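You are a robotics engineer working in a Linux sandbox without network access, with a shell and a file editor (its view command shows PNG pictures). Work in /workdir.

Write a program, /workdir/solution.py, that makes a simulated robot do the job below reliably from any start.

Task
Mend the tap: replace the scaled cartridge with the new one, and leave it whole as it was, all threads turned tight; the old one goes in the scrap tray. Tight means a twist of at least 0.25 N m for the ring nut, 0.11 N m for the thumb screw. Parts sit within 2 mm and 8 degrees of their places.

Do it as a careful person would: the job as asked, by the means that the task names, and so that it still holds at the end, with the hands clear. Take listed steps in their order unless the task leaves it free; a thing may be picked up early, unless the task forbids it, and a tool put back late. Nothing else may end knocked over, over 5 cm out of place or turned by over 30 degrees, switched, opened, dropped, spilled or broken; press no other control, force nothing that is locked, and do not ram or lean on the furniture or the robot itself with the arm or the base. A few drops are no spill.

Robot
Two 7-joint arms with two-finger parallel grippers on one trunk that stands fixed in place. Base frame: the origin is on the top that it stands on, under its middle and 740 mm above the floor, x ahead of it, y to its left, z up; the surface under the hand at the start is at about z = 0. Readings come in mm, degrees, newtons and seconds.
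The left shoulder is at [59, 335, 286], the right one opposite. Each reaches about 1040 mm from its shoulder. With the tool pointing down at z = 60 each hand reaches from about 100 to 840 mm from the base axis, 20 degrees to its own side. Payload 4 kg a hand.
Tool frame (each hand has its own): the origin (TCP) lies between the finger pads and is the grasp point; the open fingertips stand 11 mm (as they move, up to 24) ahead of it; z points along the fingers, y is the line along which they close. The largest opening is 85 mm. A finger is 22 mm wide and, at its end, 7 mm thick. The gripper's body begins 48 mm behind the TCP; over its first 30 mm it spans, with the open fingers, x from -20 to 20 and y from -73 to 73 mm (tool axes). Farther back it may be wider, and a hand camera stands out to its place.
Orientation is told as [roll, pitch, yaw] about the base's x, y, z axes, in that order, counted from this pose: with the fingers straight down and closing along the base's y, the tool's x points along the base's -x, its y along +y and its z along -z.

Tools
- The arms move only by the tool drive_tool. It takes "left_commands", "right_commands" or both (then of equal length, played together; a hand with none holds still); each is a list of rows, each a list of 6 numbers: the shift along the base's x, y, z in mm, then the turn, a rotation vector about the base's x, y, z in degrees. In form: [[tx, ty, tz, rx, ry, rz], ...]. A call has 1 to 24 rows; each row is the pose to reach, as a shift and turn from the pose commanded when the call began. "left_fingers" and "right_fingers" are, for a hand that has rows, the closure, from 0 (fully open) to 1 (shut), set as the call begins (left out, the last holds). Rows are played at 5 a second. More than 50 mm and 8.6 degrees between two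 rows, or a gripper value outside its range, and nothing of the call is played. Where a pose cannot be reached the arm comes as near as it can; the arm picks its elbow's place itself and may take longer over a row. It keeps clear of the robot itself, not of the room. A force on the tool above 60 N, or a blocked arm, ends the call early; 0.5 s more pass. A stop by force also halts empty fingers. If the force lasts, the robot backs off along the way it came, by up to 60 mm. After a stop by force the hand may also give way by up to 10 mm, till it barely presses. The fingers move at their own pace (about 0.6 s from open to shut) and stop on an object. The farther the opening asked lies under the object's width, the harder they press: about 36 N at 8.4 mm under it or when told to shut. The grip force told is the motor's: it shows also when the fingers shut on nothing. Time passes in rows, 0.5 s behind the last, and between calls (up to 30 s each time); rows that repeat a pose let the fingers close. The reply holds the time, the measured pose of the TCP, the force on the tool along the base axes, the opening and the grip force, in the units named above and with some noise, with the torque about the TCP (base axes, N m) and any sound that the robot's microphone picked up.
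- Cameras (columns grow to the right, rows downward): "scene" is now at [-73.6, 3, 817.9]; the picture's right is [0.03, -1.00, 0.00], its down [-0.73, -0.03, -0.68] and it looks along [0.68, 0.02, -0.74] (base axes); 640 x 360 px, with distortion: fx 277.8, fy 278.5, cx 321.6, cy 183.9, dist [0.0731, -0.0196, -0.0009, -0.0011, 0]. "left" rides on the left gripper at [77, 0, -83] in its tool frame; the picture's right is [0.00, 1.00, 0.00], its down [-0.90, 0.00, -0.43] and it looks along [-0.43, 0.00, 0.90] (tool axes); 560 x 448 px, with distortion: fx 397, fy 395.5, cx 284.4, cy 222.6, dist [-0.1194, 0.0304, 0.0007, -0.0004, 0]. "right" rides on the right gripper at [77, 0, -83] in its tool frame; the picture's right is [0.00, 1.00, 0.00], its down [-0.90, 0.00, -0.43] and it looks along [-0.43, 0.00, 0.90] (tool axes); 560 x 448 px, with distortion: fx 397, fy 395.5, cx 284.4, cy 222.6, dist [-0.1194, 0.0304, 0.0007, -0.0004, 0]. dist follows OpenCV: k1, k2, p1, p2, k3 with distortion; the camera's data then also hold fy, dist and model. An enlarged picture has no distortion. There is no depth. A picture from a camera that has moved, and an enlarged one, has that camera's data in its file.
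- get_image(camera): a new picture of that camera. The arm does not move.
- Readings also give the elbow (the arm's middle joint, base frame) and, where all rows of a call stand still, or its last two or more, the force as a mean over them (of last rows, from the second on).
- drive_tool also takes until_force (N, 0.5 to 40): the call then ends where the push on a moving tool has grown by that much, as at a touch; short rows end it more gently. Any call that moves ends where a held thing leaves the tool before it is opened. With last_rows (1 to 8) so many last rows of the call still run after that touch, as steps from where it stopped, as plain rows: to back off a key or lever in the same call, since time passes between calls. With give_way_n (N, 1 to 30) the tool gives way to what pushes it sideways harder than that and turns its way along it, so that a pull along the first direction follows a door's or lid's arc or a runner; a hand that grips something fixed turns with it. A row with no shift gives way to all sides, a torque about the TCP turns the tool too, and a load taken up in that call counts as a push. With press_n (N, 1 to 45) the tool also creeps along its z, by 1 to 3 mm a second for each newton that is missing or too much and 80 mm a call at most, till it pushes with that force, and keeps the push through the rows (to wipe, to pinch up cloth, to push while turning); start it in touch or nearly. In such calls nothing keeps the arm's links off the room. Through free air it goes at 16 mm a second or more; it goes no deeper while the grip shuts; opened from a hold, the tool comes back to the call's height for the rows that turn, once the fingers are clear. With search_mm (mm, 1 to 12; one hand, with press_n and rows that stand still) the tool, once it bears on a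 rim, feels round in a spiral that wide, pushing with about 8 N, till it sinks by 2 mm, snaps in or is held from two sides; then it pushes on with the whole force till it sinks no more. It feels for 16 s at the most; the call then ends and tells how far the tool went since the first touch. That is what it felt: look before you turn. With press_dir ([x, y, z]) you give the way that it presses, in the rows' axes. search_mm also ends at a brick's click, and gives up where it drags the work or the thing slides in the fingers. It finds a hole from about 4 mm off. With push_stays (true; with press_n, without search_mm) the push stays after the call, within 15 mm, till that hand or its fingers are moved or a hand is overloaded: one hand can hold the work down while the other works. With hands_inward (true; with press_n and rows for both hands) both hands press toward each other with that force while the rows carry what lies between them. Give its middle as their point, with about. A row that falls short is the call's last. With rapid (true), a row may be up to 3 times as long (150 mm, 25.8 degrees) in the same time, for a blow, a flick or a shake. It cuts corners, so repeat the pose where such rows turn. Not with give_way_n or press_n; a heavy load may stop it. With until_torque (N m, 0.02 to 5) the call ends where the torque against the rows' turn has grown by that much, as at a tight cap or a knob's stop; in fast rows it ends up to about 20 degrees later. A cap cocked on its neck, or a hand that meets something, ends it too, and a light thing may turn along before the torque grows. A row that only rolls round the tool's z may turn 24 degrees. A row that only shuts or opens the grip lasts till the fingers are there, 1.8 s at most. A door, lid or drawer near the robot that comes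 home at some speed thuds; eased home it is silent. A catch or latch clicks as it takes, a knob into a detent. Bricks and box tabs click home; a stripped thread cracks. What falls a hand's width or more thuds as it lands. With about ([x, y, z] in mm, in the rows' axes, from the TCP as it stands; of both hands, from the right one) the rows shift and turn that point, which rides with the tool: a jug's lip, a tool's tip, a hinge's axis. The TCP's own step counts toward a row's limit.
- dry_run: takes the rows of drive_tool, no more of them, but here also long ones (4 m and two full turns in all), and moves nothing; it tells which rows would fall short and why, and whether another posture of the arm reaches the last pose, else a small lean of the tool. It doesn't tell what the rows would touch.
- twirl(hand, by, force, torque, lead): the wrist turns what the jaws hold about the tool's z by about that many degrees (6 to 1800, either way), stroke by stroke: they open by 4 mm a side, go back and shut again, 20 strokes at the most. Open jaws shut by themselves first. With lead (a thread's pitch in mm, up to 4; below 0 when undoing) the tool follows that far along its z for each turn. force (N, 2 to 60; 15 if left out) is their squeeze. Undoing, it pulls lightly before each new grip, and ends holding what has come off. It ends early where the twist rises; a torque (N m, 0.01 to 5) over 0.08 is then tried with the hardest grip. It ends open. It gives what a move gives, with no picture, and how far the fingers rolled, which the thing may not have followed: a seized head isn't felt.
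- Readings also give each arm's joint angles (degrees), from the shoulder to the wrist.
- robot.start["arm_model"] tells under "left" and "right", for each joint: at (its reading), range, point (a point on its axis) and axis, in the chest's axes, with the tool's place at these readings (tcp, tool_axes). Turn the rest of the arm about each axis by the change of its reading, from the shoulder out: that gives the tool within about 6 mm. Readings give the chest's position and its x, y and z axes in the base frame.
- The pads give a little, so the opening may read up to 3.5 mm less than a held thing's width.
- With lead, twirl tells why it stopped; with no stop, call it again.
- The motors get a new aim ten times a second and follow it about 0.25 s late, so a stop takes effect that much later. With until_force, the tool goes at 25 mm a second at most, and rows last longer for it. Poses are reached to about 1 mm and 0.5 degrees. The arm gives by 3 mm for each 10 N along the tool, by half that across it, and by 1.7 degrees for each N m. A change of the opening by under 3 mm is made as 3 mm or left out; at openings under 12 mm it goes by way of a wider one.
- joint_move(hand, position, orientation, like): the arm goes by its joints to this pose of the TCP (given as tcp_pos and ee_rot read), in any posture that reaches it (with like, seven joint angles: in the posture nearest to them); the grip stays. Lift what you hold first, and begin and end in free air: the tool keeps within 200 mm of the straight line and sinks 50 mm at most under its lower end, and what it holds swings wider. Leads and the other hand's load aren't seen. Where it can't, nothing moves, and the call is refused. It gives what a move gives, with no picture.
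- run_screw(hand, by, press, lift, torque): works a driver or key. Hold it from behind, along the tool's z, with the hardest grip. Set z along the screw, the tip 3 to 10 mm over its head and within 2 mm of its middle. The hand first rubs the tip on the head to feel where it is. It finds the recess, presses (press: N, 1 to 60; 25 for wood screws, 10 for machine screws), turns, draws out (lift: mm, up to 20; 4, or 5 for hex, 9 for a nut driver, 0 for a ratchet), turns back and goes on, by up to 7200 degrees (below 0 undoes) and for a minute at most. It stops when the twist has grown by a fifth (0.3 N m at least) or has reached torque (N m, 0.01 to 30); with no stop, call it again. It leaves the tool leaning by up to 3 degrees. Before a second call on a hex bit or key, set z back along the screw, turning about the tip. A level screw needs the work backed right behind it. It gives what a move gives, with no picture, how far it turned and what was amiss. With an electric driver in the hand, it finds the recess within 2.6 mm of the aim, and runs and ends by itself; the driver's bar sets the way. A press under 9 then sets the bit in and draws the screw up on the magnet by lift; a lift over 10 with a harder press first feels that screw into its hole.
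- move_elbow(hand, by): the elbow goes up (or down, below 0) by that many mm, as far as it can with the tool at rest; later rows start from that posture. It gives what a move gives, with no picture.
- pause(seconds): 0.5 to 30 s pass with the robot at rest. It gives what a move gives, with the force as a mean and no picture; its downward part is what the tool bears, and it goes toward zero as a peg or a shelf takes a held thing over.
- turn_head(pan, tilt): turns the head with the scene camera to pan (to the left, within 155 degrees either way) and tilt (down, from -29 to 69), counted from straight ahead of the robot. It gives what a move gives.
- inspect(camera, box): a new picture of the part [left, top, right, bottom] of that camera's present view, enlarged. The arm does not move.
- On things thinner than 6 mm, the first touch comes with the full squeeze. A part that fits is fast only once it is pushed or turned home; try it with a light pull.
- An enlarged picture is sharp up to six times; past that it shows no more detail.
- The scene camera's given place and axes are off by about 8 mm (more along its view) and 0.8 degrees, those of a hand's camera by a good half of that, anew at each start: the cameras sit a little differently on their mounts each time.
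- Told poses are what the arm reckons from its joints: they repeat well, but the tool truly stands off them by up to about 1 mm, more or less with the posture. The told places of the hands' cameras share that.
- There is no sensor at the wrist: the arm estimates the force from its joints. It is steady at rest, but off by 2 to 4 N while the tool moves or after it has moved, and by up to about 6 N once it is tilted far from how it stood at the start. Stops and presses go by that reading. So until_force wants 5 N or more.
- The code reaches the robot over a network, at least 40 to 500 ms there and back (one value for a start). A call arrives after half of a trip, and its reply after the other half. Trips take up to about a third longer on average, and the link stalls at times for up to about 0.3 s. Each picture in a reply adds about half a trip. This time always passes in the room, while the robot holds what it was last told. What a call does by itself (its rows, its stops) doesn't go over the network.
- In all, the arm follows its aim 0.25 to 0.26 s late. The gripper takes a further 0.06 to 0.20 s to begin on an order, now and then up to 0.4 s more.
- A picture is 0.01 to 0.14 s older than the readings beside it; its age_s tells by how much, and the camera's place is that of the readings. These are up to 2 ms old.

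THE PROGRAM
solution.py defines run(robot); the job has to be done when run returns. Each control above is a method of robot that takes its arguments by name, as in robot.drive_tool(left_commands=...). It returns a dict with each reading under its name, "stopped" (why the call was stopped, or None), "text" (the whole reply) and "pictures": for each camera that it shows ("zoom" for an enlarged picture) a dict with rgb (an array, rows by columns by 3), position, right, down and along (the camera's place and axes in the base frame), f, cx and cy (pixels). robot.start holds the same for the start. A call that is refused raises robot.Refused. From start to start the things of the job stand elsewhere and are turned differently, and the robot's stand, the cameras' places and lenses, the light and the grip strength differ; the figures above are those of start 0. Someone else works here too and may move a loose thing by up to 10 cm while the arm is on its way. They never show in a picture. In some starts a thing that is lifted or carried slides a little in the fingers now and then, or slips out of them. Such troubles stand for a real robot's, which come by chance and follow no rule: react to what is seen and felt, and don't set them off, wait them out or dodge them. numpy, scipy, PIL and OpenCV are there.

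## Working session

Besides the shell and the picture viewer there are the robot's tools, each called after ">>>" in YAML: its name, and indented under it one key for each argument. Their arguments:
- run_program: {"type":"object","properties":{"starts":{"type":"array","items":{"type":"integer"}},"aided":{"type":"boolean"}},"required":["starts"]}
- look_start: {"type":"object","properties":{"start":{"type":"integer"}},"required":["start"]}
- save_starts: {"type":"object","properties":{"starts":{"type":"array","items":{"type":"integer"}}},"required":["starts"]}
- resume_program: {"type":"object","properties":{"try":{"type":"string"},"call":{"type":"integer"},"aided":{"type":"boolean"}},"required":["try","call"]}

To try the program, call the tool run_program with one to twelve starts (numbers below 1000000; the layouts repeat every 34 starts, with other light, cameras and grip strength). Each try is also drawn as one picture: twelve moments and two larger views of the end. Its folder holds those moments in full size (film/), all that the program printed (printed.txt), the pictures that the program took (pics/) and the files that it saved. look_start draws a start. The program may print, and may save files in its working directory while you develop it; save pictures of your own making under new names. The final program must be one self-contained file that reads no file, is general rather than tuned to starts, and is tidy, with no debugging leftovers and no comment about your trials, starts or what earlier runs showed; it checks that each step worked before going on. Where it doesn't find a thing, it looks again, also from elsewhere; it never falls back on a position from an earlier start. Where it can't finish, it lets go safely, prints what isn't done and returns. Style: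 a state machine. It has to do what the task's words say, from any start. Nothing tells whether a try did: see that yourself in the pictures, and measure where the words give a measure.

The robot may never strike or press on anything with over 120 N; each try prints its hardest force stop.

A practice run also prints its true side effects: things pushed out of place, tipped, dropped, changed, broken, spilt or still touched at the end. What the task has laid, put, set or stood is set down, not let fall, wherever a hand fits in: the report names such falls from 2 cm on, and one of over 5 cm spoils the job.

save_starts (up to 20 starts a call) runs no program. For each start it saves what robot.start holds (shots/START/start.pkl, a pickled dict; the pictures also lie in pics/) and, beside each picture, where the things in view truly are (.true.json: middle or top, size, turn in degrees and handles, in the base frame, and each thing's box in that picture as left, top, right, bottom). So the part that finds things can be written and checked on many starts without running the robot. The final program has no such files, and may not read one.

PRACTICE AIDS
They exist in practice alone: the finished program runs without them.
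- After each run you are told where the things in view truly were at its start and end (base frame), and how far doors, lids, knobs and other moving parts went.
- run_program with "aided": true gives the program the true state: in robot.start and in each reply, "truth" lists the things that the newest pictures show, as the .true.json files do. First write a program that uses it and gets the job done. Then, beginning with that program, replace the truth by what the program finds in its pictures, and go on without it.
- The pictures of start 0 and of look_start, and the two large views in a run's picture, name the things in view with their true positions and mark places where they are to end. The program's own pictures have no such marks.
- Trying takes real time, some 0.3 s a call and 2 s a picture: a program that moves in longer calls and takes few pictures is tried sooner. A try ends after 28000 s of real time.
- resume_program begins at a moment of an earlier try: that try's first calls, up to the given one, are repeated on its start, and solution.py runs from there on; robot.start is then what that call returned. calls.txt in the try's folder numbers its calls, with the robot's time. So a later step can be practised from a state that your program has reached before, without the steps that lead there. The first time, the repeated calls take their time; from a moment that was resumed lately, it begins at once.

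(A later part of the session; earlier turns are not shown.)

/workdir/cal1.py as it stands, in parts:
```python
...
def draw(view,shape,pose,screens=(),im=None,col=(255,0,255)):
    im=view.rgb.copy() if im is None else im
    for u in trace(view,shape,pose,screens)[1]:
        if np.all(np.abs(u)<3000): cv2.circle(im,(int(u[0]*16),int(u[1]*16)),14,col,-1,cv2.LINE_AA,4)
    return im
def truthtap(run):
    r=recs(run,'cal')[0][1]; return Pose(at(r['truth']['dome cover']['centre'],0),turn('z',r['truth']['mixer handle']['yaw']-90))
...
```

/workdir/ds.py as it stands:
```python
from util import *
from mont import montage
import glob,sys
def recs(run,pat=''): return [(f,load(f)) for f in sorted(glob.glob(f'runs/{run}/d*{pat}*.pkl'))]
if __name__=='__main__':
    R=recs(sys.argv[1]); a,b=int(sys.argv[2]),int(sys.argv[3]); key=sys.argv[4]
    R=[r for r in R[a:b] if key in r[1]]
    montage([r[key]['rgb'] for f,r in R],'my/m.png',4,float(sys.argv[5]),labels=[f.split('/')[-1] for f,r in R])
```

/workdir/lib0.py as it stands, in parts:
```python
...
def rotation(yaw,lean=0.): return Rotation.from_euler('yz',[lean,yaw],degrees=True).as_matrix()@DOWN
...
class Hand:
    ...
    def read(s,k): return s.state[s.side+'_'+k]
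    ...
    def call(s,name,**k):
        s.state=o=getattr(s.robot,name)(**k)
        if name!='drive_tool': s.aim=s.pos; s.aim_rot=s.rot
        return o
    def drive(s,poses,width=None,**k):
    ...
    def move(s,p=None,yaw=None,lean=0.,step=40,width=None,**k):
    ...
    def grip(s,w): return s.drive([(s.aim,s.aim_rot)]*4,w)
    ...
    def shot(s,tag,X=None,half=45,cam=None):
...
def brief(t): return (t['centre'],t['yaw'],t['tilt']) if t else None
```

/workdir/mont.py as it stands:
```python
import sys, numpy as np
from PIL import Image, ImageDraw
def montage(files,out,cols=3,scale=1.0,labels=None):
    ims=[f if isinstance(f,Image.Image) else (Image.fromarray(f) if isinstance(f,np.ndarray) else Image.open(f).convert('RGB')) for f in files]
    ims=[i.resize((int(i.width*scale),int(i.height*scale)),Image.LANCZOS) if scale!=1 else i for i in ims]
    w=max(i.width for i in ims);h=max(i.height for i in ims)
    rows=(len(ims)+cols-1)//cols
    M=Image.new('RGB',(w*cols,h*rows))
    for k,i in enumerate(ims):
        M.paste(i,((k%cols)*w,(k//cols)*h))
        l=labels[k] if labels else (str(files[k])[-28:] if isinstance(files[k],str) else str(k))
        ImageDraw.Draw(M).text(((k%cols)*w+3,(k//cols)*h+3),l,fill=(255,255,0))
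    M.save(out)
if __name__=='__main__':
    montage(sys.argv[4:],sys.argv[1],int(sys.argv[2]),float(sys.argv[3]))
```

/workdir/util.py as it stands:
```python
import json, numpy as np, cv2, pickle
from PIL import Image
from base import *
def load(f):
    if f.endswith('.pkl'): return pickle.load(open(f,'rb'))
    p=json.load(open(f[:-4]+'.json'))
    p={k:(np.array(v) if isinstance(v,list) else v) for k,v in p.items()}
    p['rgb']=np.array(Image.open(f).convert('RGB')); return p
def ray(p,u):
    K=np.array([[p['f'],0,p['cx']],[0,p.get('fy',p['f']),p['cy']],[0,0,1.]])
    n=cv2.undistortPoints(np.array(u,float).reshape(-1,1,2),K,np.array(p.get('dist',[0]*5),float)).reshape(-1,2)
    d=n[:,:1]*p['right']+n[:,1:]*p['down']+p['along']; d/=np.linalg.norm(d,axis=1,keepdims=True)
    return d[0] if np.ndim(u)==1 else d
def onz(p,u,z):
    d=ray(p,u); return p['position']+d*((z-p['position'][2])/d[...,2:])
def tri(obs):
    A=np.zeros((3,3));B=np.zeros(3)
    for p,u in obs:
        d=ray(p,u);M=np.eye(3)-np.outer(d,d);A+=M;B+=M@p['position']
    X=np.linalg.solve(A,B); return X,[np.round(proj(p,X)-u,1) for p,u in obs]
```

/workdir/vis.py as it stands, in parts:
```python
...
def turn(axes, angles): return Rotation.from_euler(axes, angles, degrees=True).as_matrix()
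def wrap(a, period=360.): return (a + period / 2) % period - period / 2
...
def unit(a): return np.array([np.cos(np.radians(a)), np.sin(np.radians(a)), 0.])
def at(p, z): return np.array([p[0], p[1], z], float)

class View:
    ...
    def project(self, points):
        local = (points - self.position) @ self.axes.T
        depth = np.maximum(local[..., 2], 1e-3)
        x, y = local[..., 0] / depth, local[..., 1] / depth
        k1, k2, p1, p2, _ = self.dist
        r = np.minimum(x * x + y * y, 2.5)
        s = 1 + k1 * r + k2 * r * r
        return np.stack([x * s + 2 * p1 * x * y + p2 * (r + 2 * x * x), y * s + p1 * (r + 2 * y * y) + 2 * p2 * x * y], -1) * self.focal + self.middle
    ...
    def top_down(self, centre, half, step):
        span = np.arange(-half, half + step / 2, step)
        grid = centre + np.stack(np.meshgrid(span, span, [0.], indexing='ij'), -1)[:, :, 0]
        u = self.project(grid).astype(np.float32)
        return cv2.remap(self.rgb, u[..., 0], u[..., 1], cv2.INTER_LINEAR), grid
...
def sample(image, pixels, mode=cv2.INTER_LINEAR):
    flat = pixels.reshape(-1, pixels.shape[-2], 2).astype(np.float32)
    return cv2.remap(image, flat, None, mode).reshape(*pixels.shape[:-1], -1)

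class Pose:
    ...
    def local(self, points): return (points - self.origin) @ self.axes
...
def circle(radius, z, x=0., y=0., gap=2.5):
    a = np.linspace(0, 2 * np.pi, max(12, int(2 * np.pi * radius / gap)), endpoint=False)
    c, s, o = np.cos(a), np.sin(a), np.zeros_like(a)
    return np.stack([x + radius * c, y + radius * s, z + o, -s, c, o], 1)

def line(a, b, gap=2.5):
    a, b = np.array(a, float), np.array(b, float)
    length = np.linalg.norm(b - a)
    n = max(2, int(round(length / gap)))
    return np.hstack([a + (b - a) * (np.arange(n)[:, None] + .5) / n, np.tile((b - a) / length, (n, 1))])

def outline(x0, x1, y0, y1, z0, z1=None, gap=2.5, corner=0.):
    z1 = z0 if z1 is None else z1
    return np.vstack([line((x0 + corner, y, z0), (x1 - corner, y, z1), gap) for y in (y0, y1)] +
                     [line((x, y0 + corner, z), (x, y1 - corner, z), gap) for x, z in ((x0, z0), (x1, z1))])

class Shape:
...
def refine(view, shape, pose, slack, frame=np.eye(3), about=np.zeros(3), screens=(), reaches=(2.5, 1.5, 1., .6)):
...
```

```bash
cd /workdir; cat > parts.py <<'E'
from vis import *
NUT = Shape([circle(22, 0), circle(21.3, 19), circle(11.5, 19, gap=1.5)], rounds=[(0, 19, 22, 22)], flanks=[(0, 18, 22)])
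DOME = Shape([circle(25.5, 0), circle(25.5, 22), circle(13.5, 30, gap=1.5), circle(11.5, 30, gap=1.5)],
             rounds=[(0, 22, 25.5, 25.5), (22, 30, 25.5, 13.5)], flanks=[(0, 22, 25.5)])
HANDLE = Shape([circle(19, 0), circle(18.3, 18, gap=2), circle(8, 32, gap=1.5), circle(9.7, 32, gap=2), outline(20, 86, -10, 10, 16, 26)[:-16], line((86,-8,26),(86,8,26))],
               rounds=[(0, 18, 19, 19), (18, 32, 10, 10)], flanks=[(0, 17, 19), (19, 31, 10)])
CARTRIDGE = Shape([circle(15, 3), circle(15, 38.7), circle(10.5, 52.7, gap=2), outline(-5, 5, -5, 5, 71, gap=1), circle(2.6, 71, gap=1)],
                  rounds=[(3, 38.7, 15, 15), (38.7, 52.7, 10.5, 10.5)], boxes=[(-5, 5, -5, 5, 52, 71)], flanks=[(3, 38, 15), (39, 52, 10.5)])
E
cat > pt1.py <<'E'
from cal1 import draw
from ds import *
from parts import *
MO=pickle.load(open('my/mounts.pkl','rb'))
NAMES=dict(nut=('ring nut',NUT,9.5),dome=('dome cover',DOME,15),handle=('mixer handle',HANDLE,13),new=('new cartridge',CARTRIDGE,35.5))
def tpose(r,tag):
    n,S,hz=NAMES[tag]; t=r['truth'][n]; c=np.array(t['centre'],float)-[0,0,hz]; y=t['yaw']
    if tag=='handle': y-=90; c=c-33.5*unit(y)
    if c[2]<2: c[2]=0
    return Pose(c,turn('z',y))
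def fingers(r):
    T=Pose(r['pos'],r['rot']); w=r['width']
    def f(p):
        q=T.local(p); return (np.abs(q[...,0])<12)&(np.abs(q[...,1])>w/2-.5)&(q[...,2]<25)
    return f
if __name__=='__main__':
  ims=[]
  for tag in NAMES:
    for run,kind in (('017_start26','look'),('017_start12','look'),('017_start2','look'),('017_start26','over')):
        R=recs(run,f'{tag}_{kind}') or recs(run,f'{tag}_parked')
        r=R[0][1]; v=View(r['zoom'],r['rot'],MO[run]); S=NAMES[tag][1]; p0=tpose(r,tag)
        p,s=refine(v,S,p0,[3,3,.5,0,0,5],screens=[fingers(r)])
        print(tag,run,kind,np.round(p.origin-p0.origin,1),round(wrap(p.yaw-p0.yaw),1),round(s,2))
        ims.append(draw(v,S,p,[fingers(r)]))
  montage(ims,'my/m.png',4,.9)
E
python3 pt1.py
```

```text
nut 017_start26 look [1.5 0.7 1.7] -0.1 0.86
nut 017_start12 look [0.5 0.1 2.3] 0.0 0.84
nut 017_start2 look [ 1.6 -0.5  1.9] -0.0 0.84
nut 017_start26 over [ 2.6 -0.5  1.6] 0.0 0.87
dome 017_start26 look [0.4 0.3 0.3] -0.0 0.64
dome 017_start12 look [ 0.2 -0.6  0.5] -0.0 0.55
dome 017_start2 look [ 0.5 -0.3  0.2] -0.4 0.54
dome 017_start26 over [ 1.3 -0.9  0.7] -0.1 0.62
handle 017_start26 look [ 0.7 -0.3 -0.1] -1.4 0.5
handle 017_start12 look [ 0.4 -1.3 -1.2] -1.0 0.61
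handle 017_start2 look [-0.5  0.2 -1.4] -0.9 0.58
handle 017_start26 over [ 0.9 -0.7  0.2] 0.8 0.62
new 017_start26 look [ 0.7 -0.4 -1.1] 1.4 0.73
new 017_start12 look [ 1.2 -0.1 -1.1] 1.3 0.73
new 017_start2 look [ 1.   0.1 -0.7] -0.8 0.7
new 017_start26 over [ 1.4  0.7 -0.7] -0.1 0.68
```

View /workdir/my/m.png

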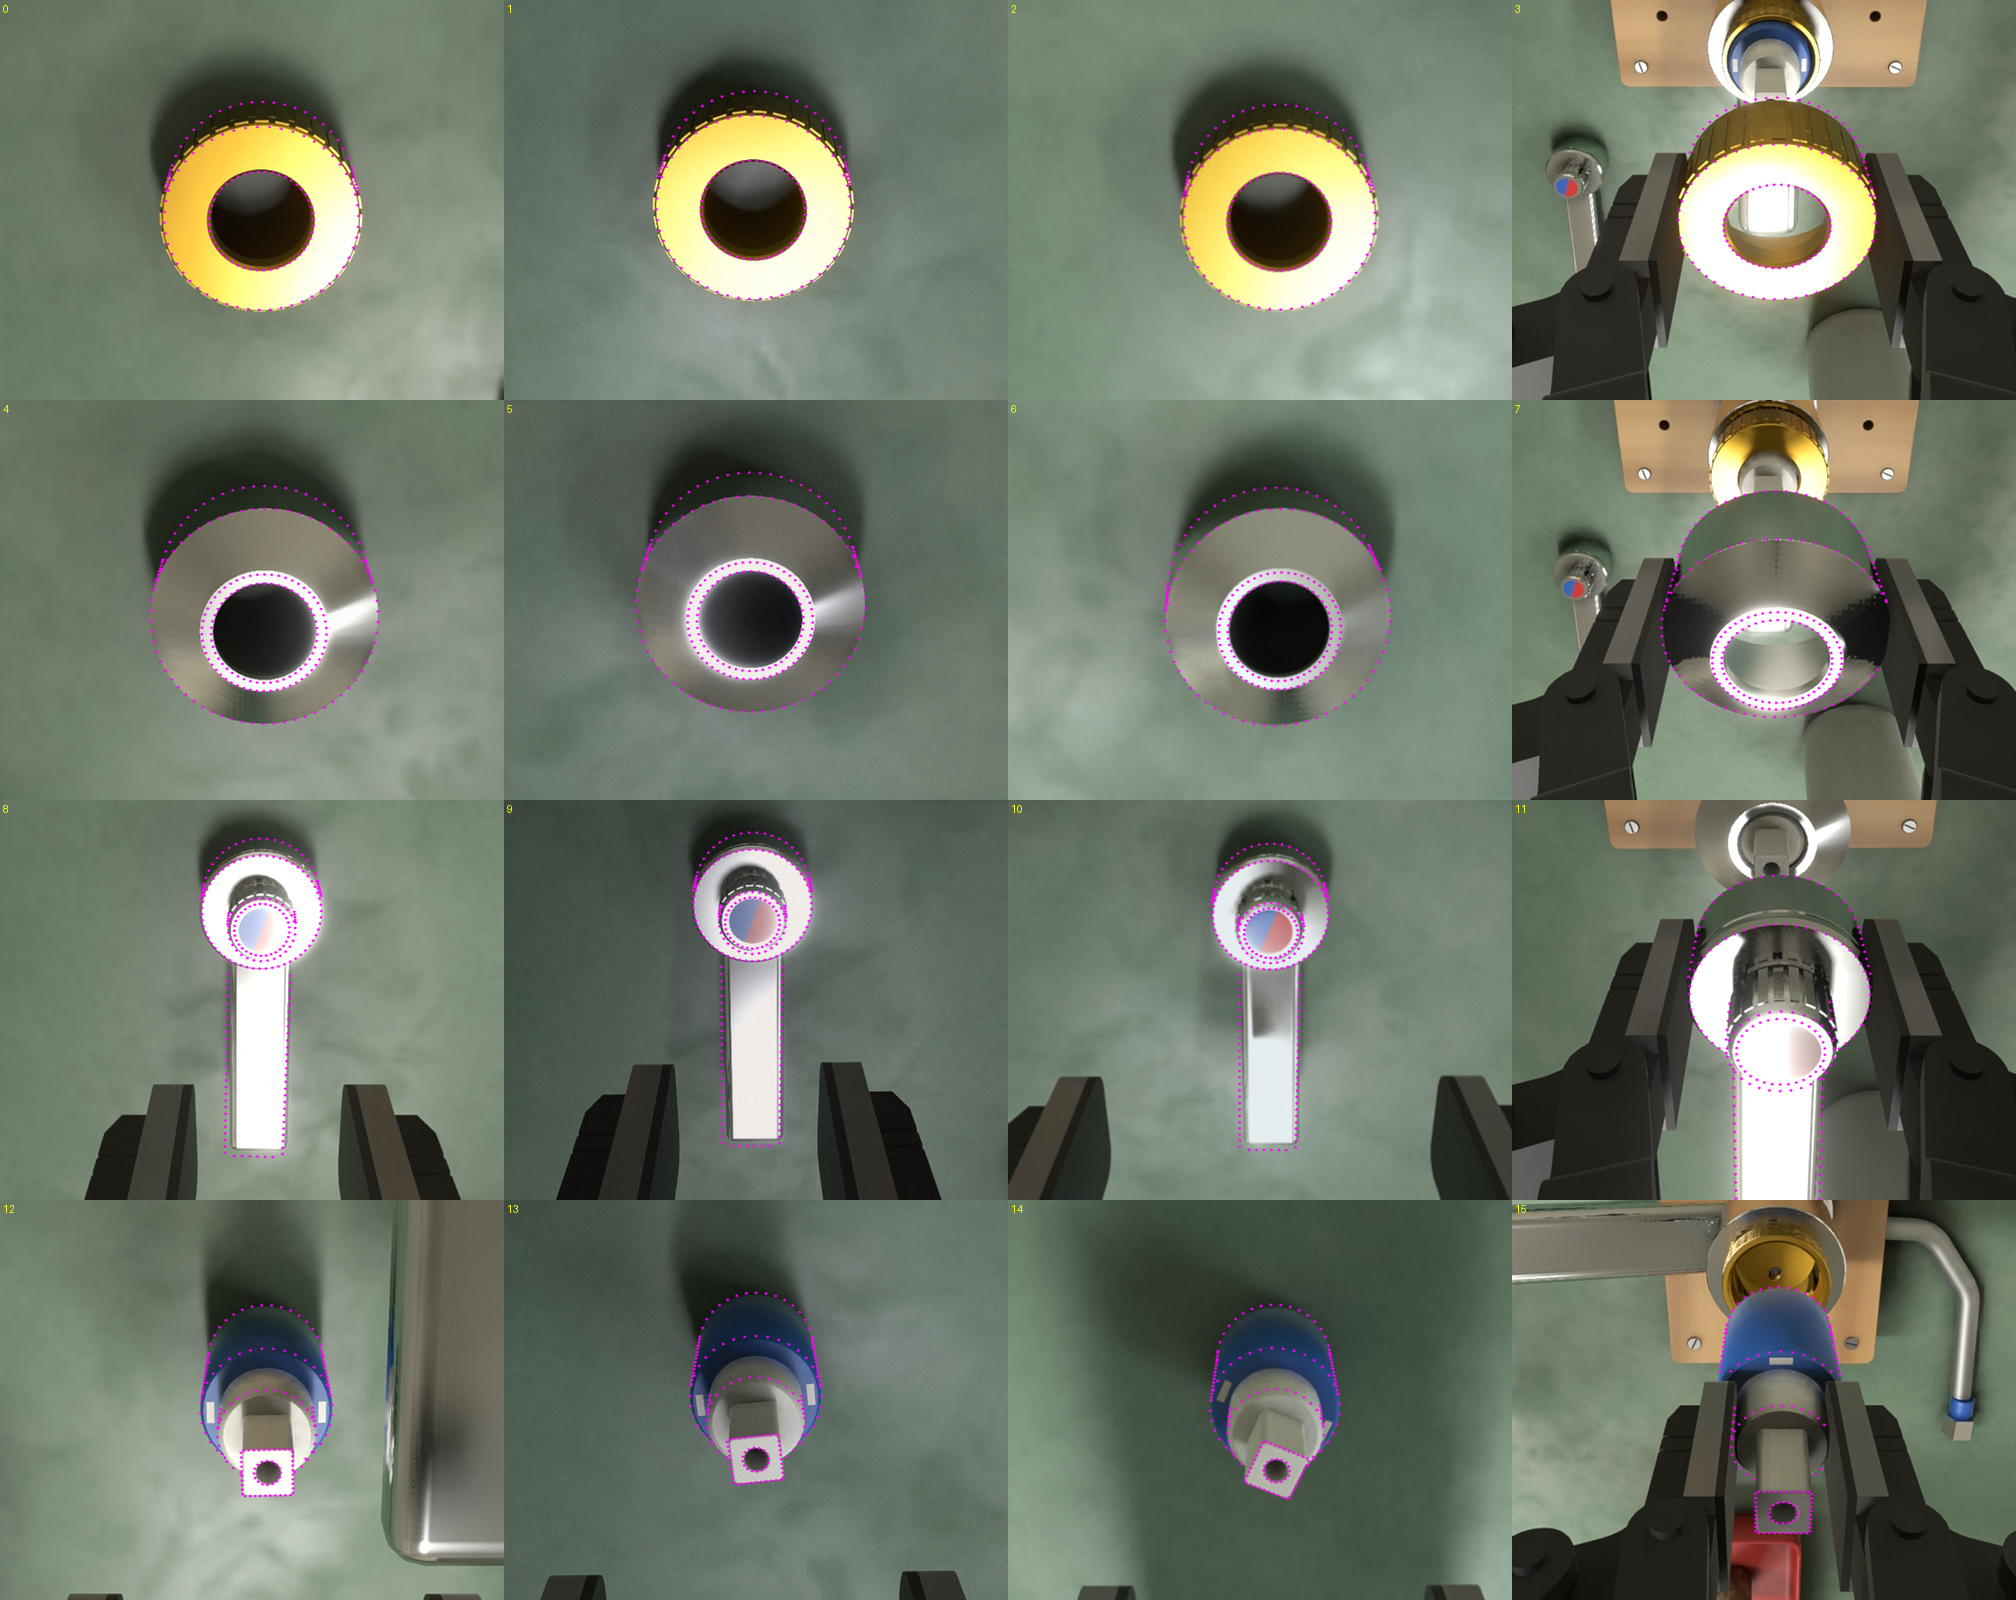

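```bash
cd /workdir; cat > sc1.py <<'E'
from ds import *
from vis import *
import json
def start(s):
    d=pickle.load(open(f'shots/{s}/start.pkl','rb')); T={}
    for f in glob.glob(f'shots/{s}/pics/*.true.json'):
        for t in json.load(open(f))['things']: T[t['name']]=t
    return d,T
def tappose(T):
    t=T.get('dome cover') or T['thumb screw']; return Pose(at(t['centre'],0),turn('z',T['mixer handle']['yaw']-90))
if __name__=='__main__':
  ims=[]
  for s in range(34):
    d,T=start(s); v=View(d['pictures']['scene']); tap=tappose(T)
    im,g=v.top_down(np.array([500,0,0.]),750,5); ims.append(im[::-1,::-1])
    L=np.log(v.rgb.astype(np.float32)+8); C=np.stack([L[...,0]-L[...,1],L[...,1]-L[...,2]],-1)
    def col(c,half,key,q):
        _,g=v.top_down(np.array(c,float),half,2); x=sample(C,v.project(g)).reshape(-1,2); k=x@np.array(key); return np.round(np.median(x[k>=np.quantile(k,q)],0).astype(float),2)
    print(s,'bench',col(tap(np.array([200,0,0.])),100,(0,0),0),'wood',col(at(tap.origin,36),60,(1,1),.6),'red',col(T['scrap']['top'],40,(1,0),.5) if 'scrap' in T else '', 'blue',col(at(T['new cartridge']['centre'],20),25,(-1,-1),.85) if 'new cartridge' in T else '',d['head pan, tilt'])
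  montage(ims,'my/m.png',7,.95)
E
python3 sc1.py
```

```text
0 bench [-0.07  0.16] wood [0.26 0.4 ] red [0.88 0.14] blue [-0.5  -0.35] [2.0, 47.3]
1 bench [-0.14  0.19] wood [0.21 0.41] red [0.83 0.19] blue [-0.52 -0.35] [2.7, 48.8]
2 bench [-0.08  0.21] wood [0.32 0.41] red [1.06 0.11] blue [-0.38 -0.42] [10.9, 59.1]
3 bench [-0.16  0.12] wood [0.21 0.33] red [0.87 0.05] blue [-0.43 -0.37] [7.0, 48.2]
4 bench [-0.2   0.08] wood [0.16 0.29] red [0.78 0.  ] blue [-0.61 -0.48] [26.1, 59.0]
5 bench [-0.13  0.17] wood [0.24 0.38] red [0.87 0.09] blue [-0.4  -0.39] [0.9, 49.4]
6 bench [-0.12  0.18] wood [0.23 0.39] red [0.81 0.11] blue [-0.45 -0.35] [6.6, 50.3]
7 bench [-0.18  0.16] wood [0.22 0.37] red [0.96 0.07] blue [-0.38 -0.34] [22.3, 48.9]
8 bench [-0.12  0.19] wood [0.24 0.4 ] red [0.85 0.12] blue [-0.5  -0.29] [-8.1, 35.4]
9 bench [-0.15  0.14] wood [0.19 0.36] red [0.86 0.09] blue [-0.39 -0.28] [3.9, 48.5]
10 bench [-0.14  0.17] wood [0.22 0.38] red [0.89 0.1 ] blue [-0.42 -0.29] [-16.3, 44.9]
11 bench [-0.14  0.12] wood [0.21 0.34] red [0.79 0.07] blue [-0.17  0.13] [23.3, 38.3]
12 bench [-0.17  0.08] wood [0.19 0.3 ] red [0.82 0.01] blue [-0.41 -0.28] [-5.6, 55.3]
13 bench [-0.1   0.16] wood [0.25 0.38] red [0.88 0.14] blue [-0.37 -0.28] [4.6, 45.5]
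14 bench [-0.13  0.2 ] wood [0.24 0.42] red [0.88 0.12] blue [-0.46 -0.27] [-5.9, 49.5]
15 bench [-0.14  0.25] wood [0.25 0.45] red [1.   0.16] blue [-0.5  -0.43] [-46.4, 58.8]
16 bench [-0.14  0.14] wood [0.21 0.34] red [0.84 0.05] blue [-0.42 -0.31] [-10.2, 49.8]
17 bench [-0.15  0.21] wood [0.2  0.42] red [0.82 0.13] blue [-0.41 -0.19] [4.2, 50.0]
18 bench [-0.01  0.25] wood [0.35 0.47] red [1.   0.19] blue [-0.24 -0.17] [-11.8, 49.8]
19 bench [-0.17  0.08] wood [0.17 0.29] red [0.79 0.01] blue [-0.47 -0.42] [-0.3, 47.6]
20 bench [-0.19  0.15] wood [0.21 0.36] red [0.94 0.05] blue [-0.54 -0.49] [18.1, 56.9]
21 bench [-0.1   0.16] wood [0.26 0.4 ] red [0.87 0.09] blue [-0.33 -0.31] [6.2, 53.8]
22 bench [-0.12  0.2 ] wood [0.24 0.42] red [0.88 0.14] blue [-0.46 -0.31] [2.5, 47.9]
23 bench [-0.12  0.14] wood [0.22 0.36] red [0.79 0.08] blue [-0.42 -0.37] [6.8, 48.8]
24 bench [-0.1  0.2] wood [0.25 0.41] red [0.87 0.13] blue [-0.41 -0.2 ] [-1.6, 51.3]
25 bench [-0.03  0.22] wood [0.3  0.41] red [1.01 0.16] blue [-0.12 -0.11] [3.0, 46.9]
26 bench [-0.15  0.2 ] wood [0.25 0.4 ] red [0.98 0.1 ] blue [-0.45 -0.37] [-34.6, 58.4]
27 bench [-0.17  0.14] wood [0.23 0.34] red [0.97 0.04] blue [-0.45 -0.44] [12.1, 57.6]
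28 bench [-0.1   0.16] wood [0.26 0.38] red [0.86 0.09] blue [-0.39 -0.32] [4.1, 48.7]
29 bench [-0.19  0.17] wood [0.21 0.37] red [0.96 0.07] blue [-0.51 -0.44] [-26.6, 55.1]
30 bench [-0.18  0.15] wood [0.22 0.36] red [0.96 0.06] blue [-0.17 -0.1 ] [13.4, 57.9]
31 bench [-0.13  0.2 ] wood [0.24 0.41] red [0.87 0.13] blue [-0.39 -0.32] [5.3, 47.9]
32 bench [-0.11  0.17] wood [0.24 0.4 ] red [0.81 0.11] blue [-0.48 -0.27] [-0.5, 50.0]
33 bench [-0.15  0.23] wood [0.24 0.43] red [0.99 0.13] blue [-0.38 -0.3 ] [-30.4, 57.3]
```

View /workdir/my/m.png

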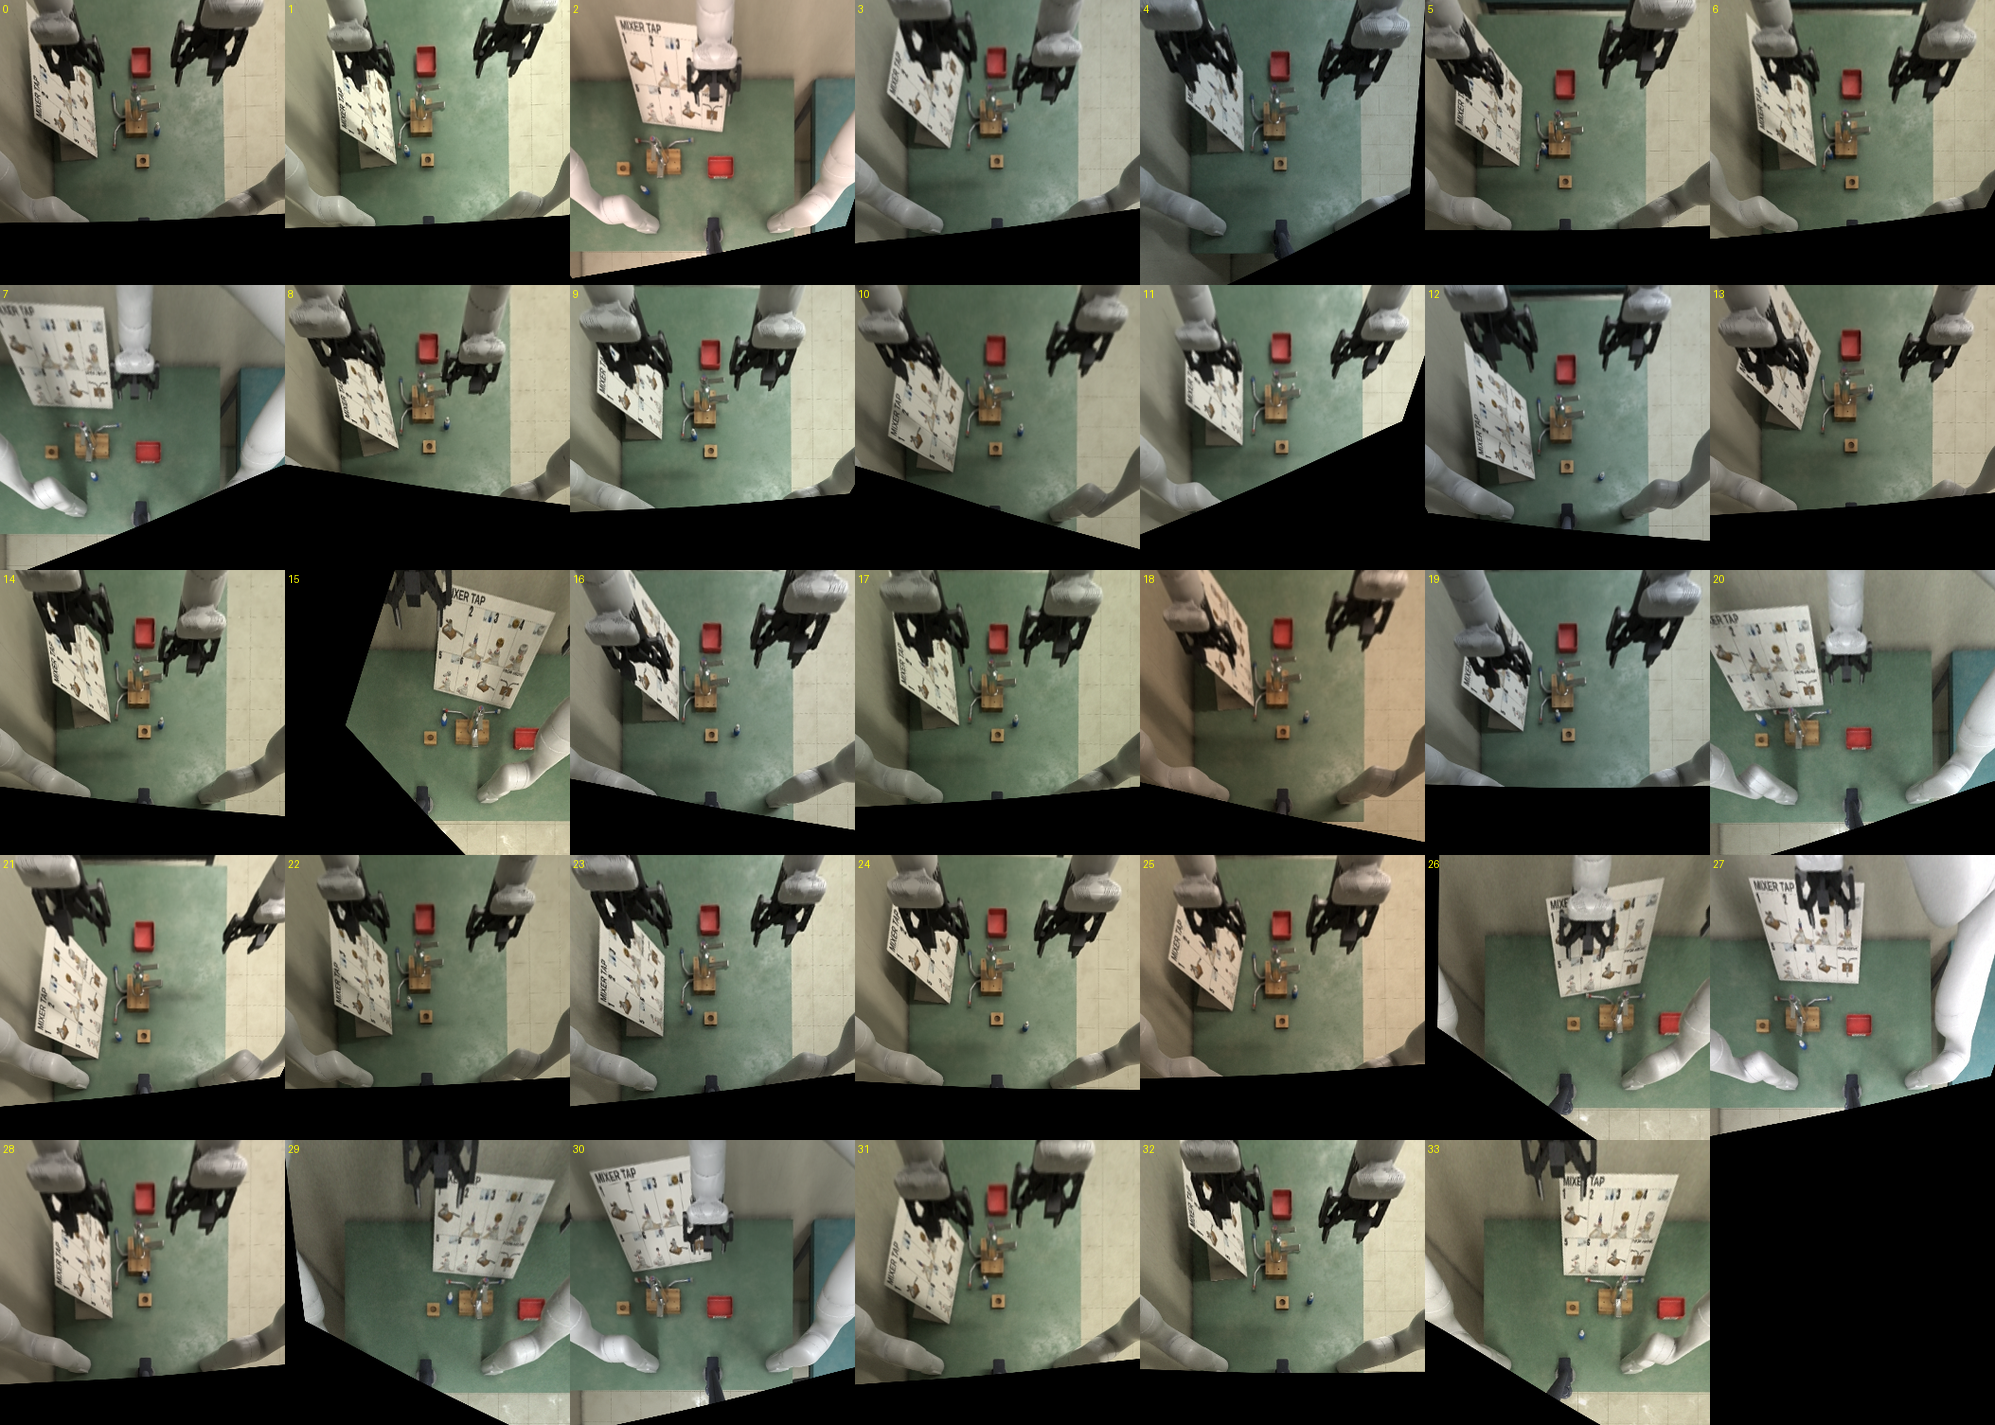

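```bash
cd /workdir; for s in 3 2 12 26; do grep -E -A1 "^(old|dome  )" runs/017_start$s/printed.txt | grep -v "^--" | sed 's/, / /g' | cut -c1-260 | head -8; echo; done; grep -E " (30[0-9]|31[0-5])\.[0-9] s" runs/017_start3/calls.txt
```

```text
dome         t 174 p [600.3 30.5 165.6] r [-0.1 -0.2 -90.0] F [-0.9 1.7 -1.5] w 50.8 g 32.5 j [20 60 -44 45 37 85 40]  heard: pop 
   held ([601.0 31.0 214.0] 0.0 0)
old          t 310 p [599.5 29.5 165.4] r [-0.8 0.0 -90.0] F [2.7 2.6 -17.0] w 20.8 g 33.1 j [20 61 -46 44 39 86 40]   
STOP         t 314 p [599.5 28.7 170.0] r [-2.9 -0.8 -90.1] F [0.7 1.6 -4.8] w 21.2 g 32.2 j [21 62 -45 39 37 90 42] stopped in row 15 (right hand): the arm was blocked; the commanded pos  
old          t 314 p [599.5 28.7 170.0] r [-2.9 -0.8 -90.1] F [0.7 1.6 -4.8] w 21.2 g 32.2 j [21 62 -45 39 37 90 42] stopped in row 15 (right hand): the arm was blocked; the commanded pos  
   held ([600.0 29.0 139.0] -1.0 4)

dome         t 150 p [379.7 249.7 164.8] r [0.0 -0.1 -179.8] F [-2.0 1.1 -0.9] w 50.7 g 38.3 j [66 25 70 121 -30 53 20]  heard: pop 
   held ([380.0 250.0 215.0] -90.0 0)
old          t 265 p [380.3 250.4 188.2] r [-0.1 0.0 -179.9] F [-1.8 -1.0 -2.0] w 20.8 g 39.1 j [72 26 79 119 -30 59 22]   
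old          t 268 p [380.3 250.0 224.6] r [0.0 -0.1 -179.9] F [-2.1 -0.7 -1.8] w 20.8 g 38.9 j [77 23 84 115 -26 65 18]   
   held ([380.0 250.0 195.0] -90.0 0)

dome         t 147 p [499.5 30.4 164.9] r [-0.3 0.0 -89.9] F [-1.4 0.4 -2.5] w 50.7 g 30.8 j [13 56 -60 70 47 79 21]  heard: pop 
   held ([500.0 30.0 214.0] 0.0 0)
old          t 263 p [500.2 29.8 183.4] r [0.0 0.0 -90.1] F [-0.7 -0.3 -9.9] w 20.7 g 30.0 j [11 59 -71 69 54 86 17]   
old          t 266 p [500.3 30.2 225.4] r [0.0 0.0 -90.1] F [-1.1 0.0 -2.4] w 20.7 g 30.6 j [12 56 -73 64 53 91 19]   
   held ([500.0 30.0 196.0] 0.0 0)

dome         t 157 p [380.0 -250.4 165.4] r [0.2 0.0 -180.0] F [-1.8 -0.4 0.5] w 50.8 g 32.4 j [-29 24 -57 118 26 51 -42]  heard: pop 
   held ([380.0 -250.0 215.0] -90.0 0)
old          t 277 p [380.5 -250.5 188.2] r [0.3 0.0 -179.8] F [-0.8 -2.2 0.4] w 20.8 g 32.5 j [-32 22 -60 116 24 55 -40]   
old          t 281 p [380.6 -250.1 224.5] r [0.3 0.0 -179.8] F [-1.1 -2.0 0.2] w 20.8 g 32.6 j [-36 19 -63 112 19 61 -35]   
   held ([381.0 -250.0 195.0] -90.0 1)

128 301.8 s drive_tool
129 303.2 s drive_tool
130 305.1 s drive_tool
131 309.8 s drive_tool
132 314.0 s drive_tool
133 314.4 s get_image
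134 314.8 s inspect
135 315.1 s get_image
```

```bash
cd /workdir; cat lib0.py > solution.py; cat >> solution.py <<'E'

def run(robot):
    h=Hand(robot,'right'); tap=np.array([600,30,0.])
    def s(tag): print(tag,np.round(h.pos-tap,1).tolist(),h.read('ee_rot')[:2],h.read('wrist_force'),h.read('torque')[:2],[round(v,1) for v in h.read('joint angles')[1:4]],(h.state['stopped'] or '')[30:60])
    s('start')
    h.grip(45)
    for k in range(3): h.call('move_elbow',hand='right',by=200)
    h.move(at(tap,158),-90); h.grip(0); s('grip')
    for z in range(161,200,3):
        h.drive([(at(tap,z),rotation(-90))]*3); s(f'aim {z}')
        if z-h.pos[2]>16: break
    print(brief(h.shot('x').get('scaled cartridge')))
E
```

```text
(no output)
```

>>> resume_program:
  try: "017_start3"
  call: 129
  aided: true

```text
start 3: the program ran to its end; ended at 322 s after 14 calls; force stops 0; side effects: mt worn is still touched; picture: runs/021_start3/film.png
truly, at the start (base frame, mm): new cartridge middle [556.0, -42.0, 36.0], turned -119.0 degrees; mixer handle middle [600.0, -3.0, 162.0], turned 0.0 degrees; dome cover middle [600.0, 30.0, 131.0], turned 0.0 degrees; thumb screw middle [600.0, 30.0, 169.0], turned 0.0 degrees; scrap top [890.0, 0.0, 4.0], turned 0.0 degrees; cartridge holder middle [385.0, 0.0, 9.0], turned 0.0 degrees
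truly, at the end (base frame, mm): new cartridge middle [556.0, -42.0, 36.0], turned -119.0 degrees; mixer handle middle [472.0, -121.0, 13.0], turned 1.0 degrees; ring nut middle [662.0, -181.0, 10.0], turned 76.0 degrees; dome cover middle [561.0, -150.0, 15.0], turned 0.0 degrees; thumb screw middle [471.0, -87.0, 20.0], turned 178.0 degrees; scaled cartridge middle [600.0, 29.0, 131.0], turned 0.0 degrees; scrap top [890.0, 0.0, 4.0], turned 0.0 degrees; cartridge holder middle [385.0, 0.0, 9.0], turned 0.0 degrees; tap leaflet middle [684.0, 305.0, 133.0], turned -10.0 degrees; scrap tray middle [890.0, 0.0, 15.0], turned 0.0 degrees
start [-0.3, 0.2, 158.2] [0.2, 0.2] [-0.6, 1.1, 0.0] [-0.06, 0.01] [60.6, -46.4, 47.0] 
grip [-0.2, -0.3, 158.5] [-0.3, -0.2] [-2.3, 0.7, -0.1] [-0.06, -0.08] [54.9, -7.6, 46.7] 
aim 161 [-0.1, -0.3, 158.5] [-0.4, -0.3] [-2.9, 0.9, -4.4] [-0.11, -0.01] [55.1, -7.6, 46.3] 
aim 164 [-0.2, -0.6, 158.6] [-0.2, 0.0] [-2.6, 0.9, -13.8] [-0.04, 0.1] [54.6, -7.7, 47.1] 
aim 167 [-0.2, -0.5, 158.6] [-0.2, -0.1] [-1.7, 2.0, -16.0] [-0.07, 0.11] [54.7, -7.7, 47.0] 
aim 170 [-0.1, -0.5, 158.7] [-0.3, -0.1] [0.3, 3.3, -16.6] [-0.04, 0.01] [54.8, -7.7, 46.7] 
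aim 173 [-0.2, -0.4, 159.3] [-0.4, -0.2] [0.9, 3.7, -16.5] [0.0, -0.03] [54.8, -7.7, 46.5] 
aim 176 [-0.2, -1.0, 160.7] [-0.5, -0.3] [2.0, 3.2, -16.7] [0.05, -0.01] [54.9, -7.7, 46.3] 
aim 179 [-0.3, -1.0, 161.7] [-0.6, -0.4] [2.1, 3.5, -16.6] [0.0, -0.04] [55.0, -7.6, 45.9] 
([600.0, 29.0, 131.0], 0.0, 1)
```

```bash
cd /workdir; cat > g1.py <<'E'
from cal1 import *
from sc1 import start
MO=pickle.load(open('my/mounts.pkl','rb'))
for s in (0,2,7,15,20,21,26,27,29,30,33):
    d,T=start(s); print(s,*[(np.round(d[h+'_tcp_pos']).astype(int).tolist(),round(d[h+'_ee_rot'][2]),np.round(d[h+'_joint angles']).astype(int).tolist()) for h in('left','right')])
run='017_start26'; tap=truthtap(run); R=recs(run,'cal')
V=[View(r['full'],r['rot'],MO[run]) for f,r in R]
S=Shape([outline(30,115,-11,11,88,103),outline(20,85,-7.5,7.5,164,175)]); ims=[]
for v in V[1:3]: ims.append(cv2.resize(draw(v,S,tap),None,fx=1.5,fy=1.5))
for v in V[1:3]:
    im,g=v.top_down(tap(np.array([-70,0,15.])),210,.625); im=im.copy(); q=tap.local(g)
    im[(np.abs(wrap(q[...,0],50))<.35)|(np.abs(wrap(q[...,1],50))<.35)]=(255,255,0); im[(np.abs(q[...,0])<.7)|(np.abs(q[...,1])<.7)]=(255,0,0); ims.append(im)
montage(ims,'my/m.png',2,1)
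E
python3 g1.py
```

```text
0 ([424, 178, 358], 0, [-10, 15, -43, 84, 10, 85, 147]) ([351, -136, 427], 0, [31, 5, -3, 79, 0, 96, 146])
2 ([413, 549, 341], 0, [-8, 15, 32, 84, -8, 83, -140]) ([376, 3, 339], 0, [46, 20, 0, 76, 0, 84, 134])
7 ([395, 590, 345], 0, [-24, 16, 19, 82, -5, 84, -137]) ([375, 29, 314], 0, [50, 23, 2, 76, -1, 81, 132])
15 ([375, -19, 444], 0, [51, 23, 6, 52, -3, 105, 134]) ([401, -482, 375], 0, [8, 9, 39, 86, -6, 87, -149])
20 ([325, 436, 426], 0, [-42, -4, -18, 88, -1, 96, -156]) ([375, 18, 314], 0, [48, 22, 0, 77, 0, 81, 132])
21 ([342, 157, 421], 0, [15, 3, -18, 83, 1, 94, 148]) ([499, -335, 244], 0, [-39, 34, -62, 91, 31, 74, 152])
26 ([369, -73, 341], 0, [41, 29, -21, 64, 10, 89, 120]) ([424, -463, 356], 0, [24, 14, 58, 88, -12, 85, -146])
27 ([340, 424, 431], 0, [-23, -2, -4, 86, 0, 96, -161]) ([455, 68, 375], 0, [48, 37, 9, 42, -6, 102, 138])
29 ([373, -48, 444], 0, [52, 27, 5, 46, -2, 107, 131]) ([414, -472, 347], 0, [19, 12, 52, 90, -9, 83, -147])
30 ([407, 458, 385], 0, [-1, 7, 22, 85, -3, 88, -156]) ([376, 17, 314], 0, [47, 22, 0, 77, 0, 80, 132])
33 ([376, -13, 444], 0, [46, 23, -1, 53, 0, 105, 132]) ([360, -552, 342], 0, [-17, 8, 23, 91, -4, 81, -139])
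```

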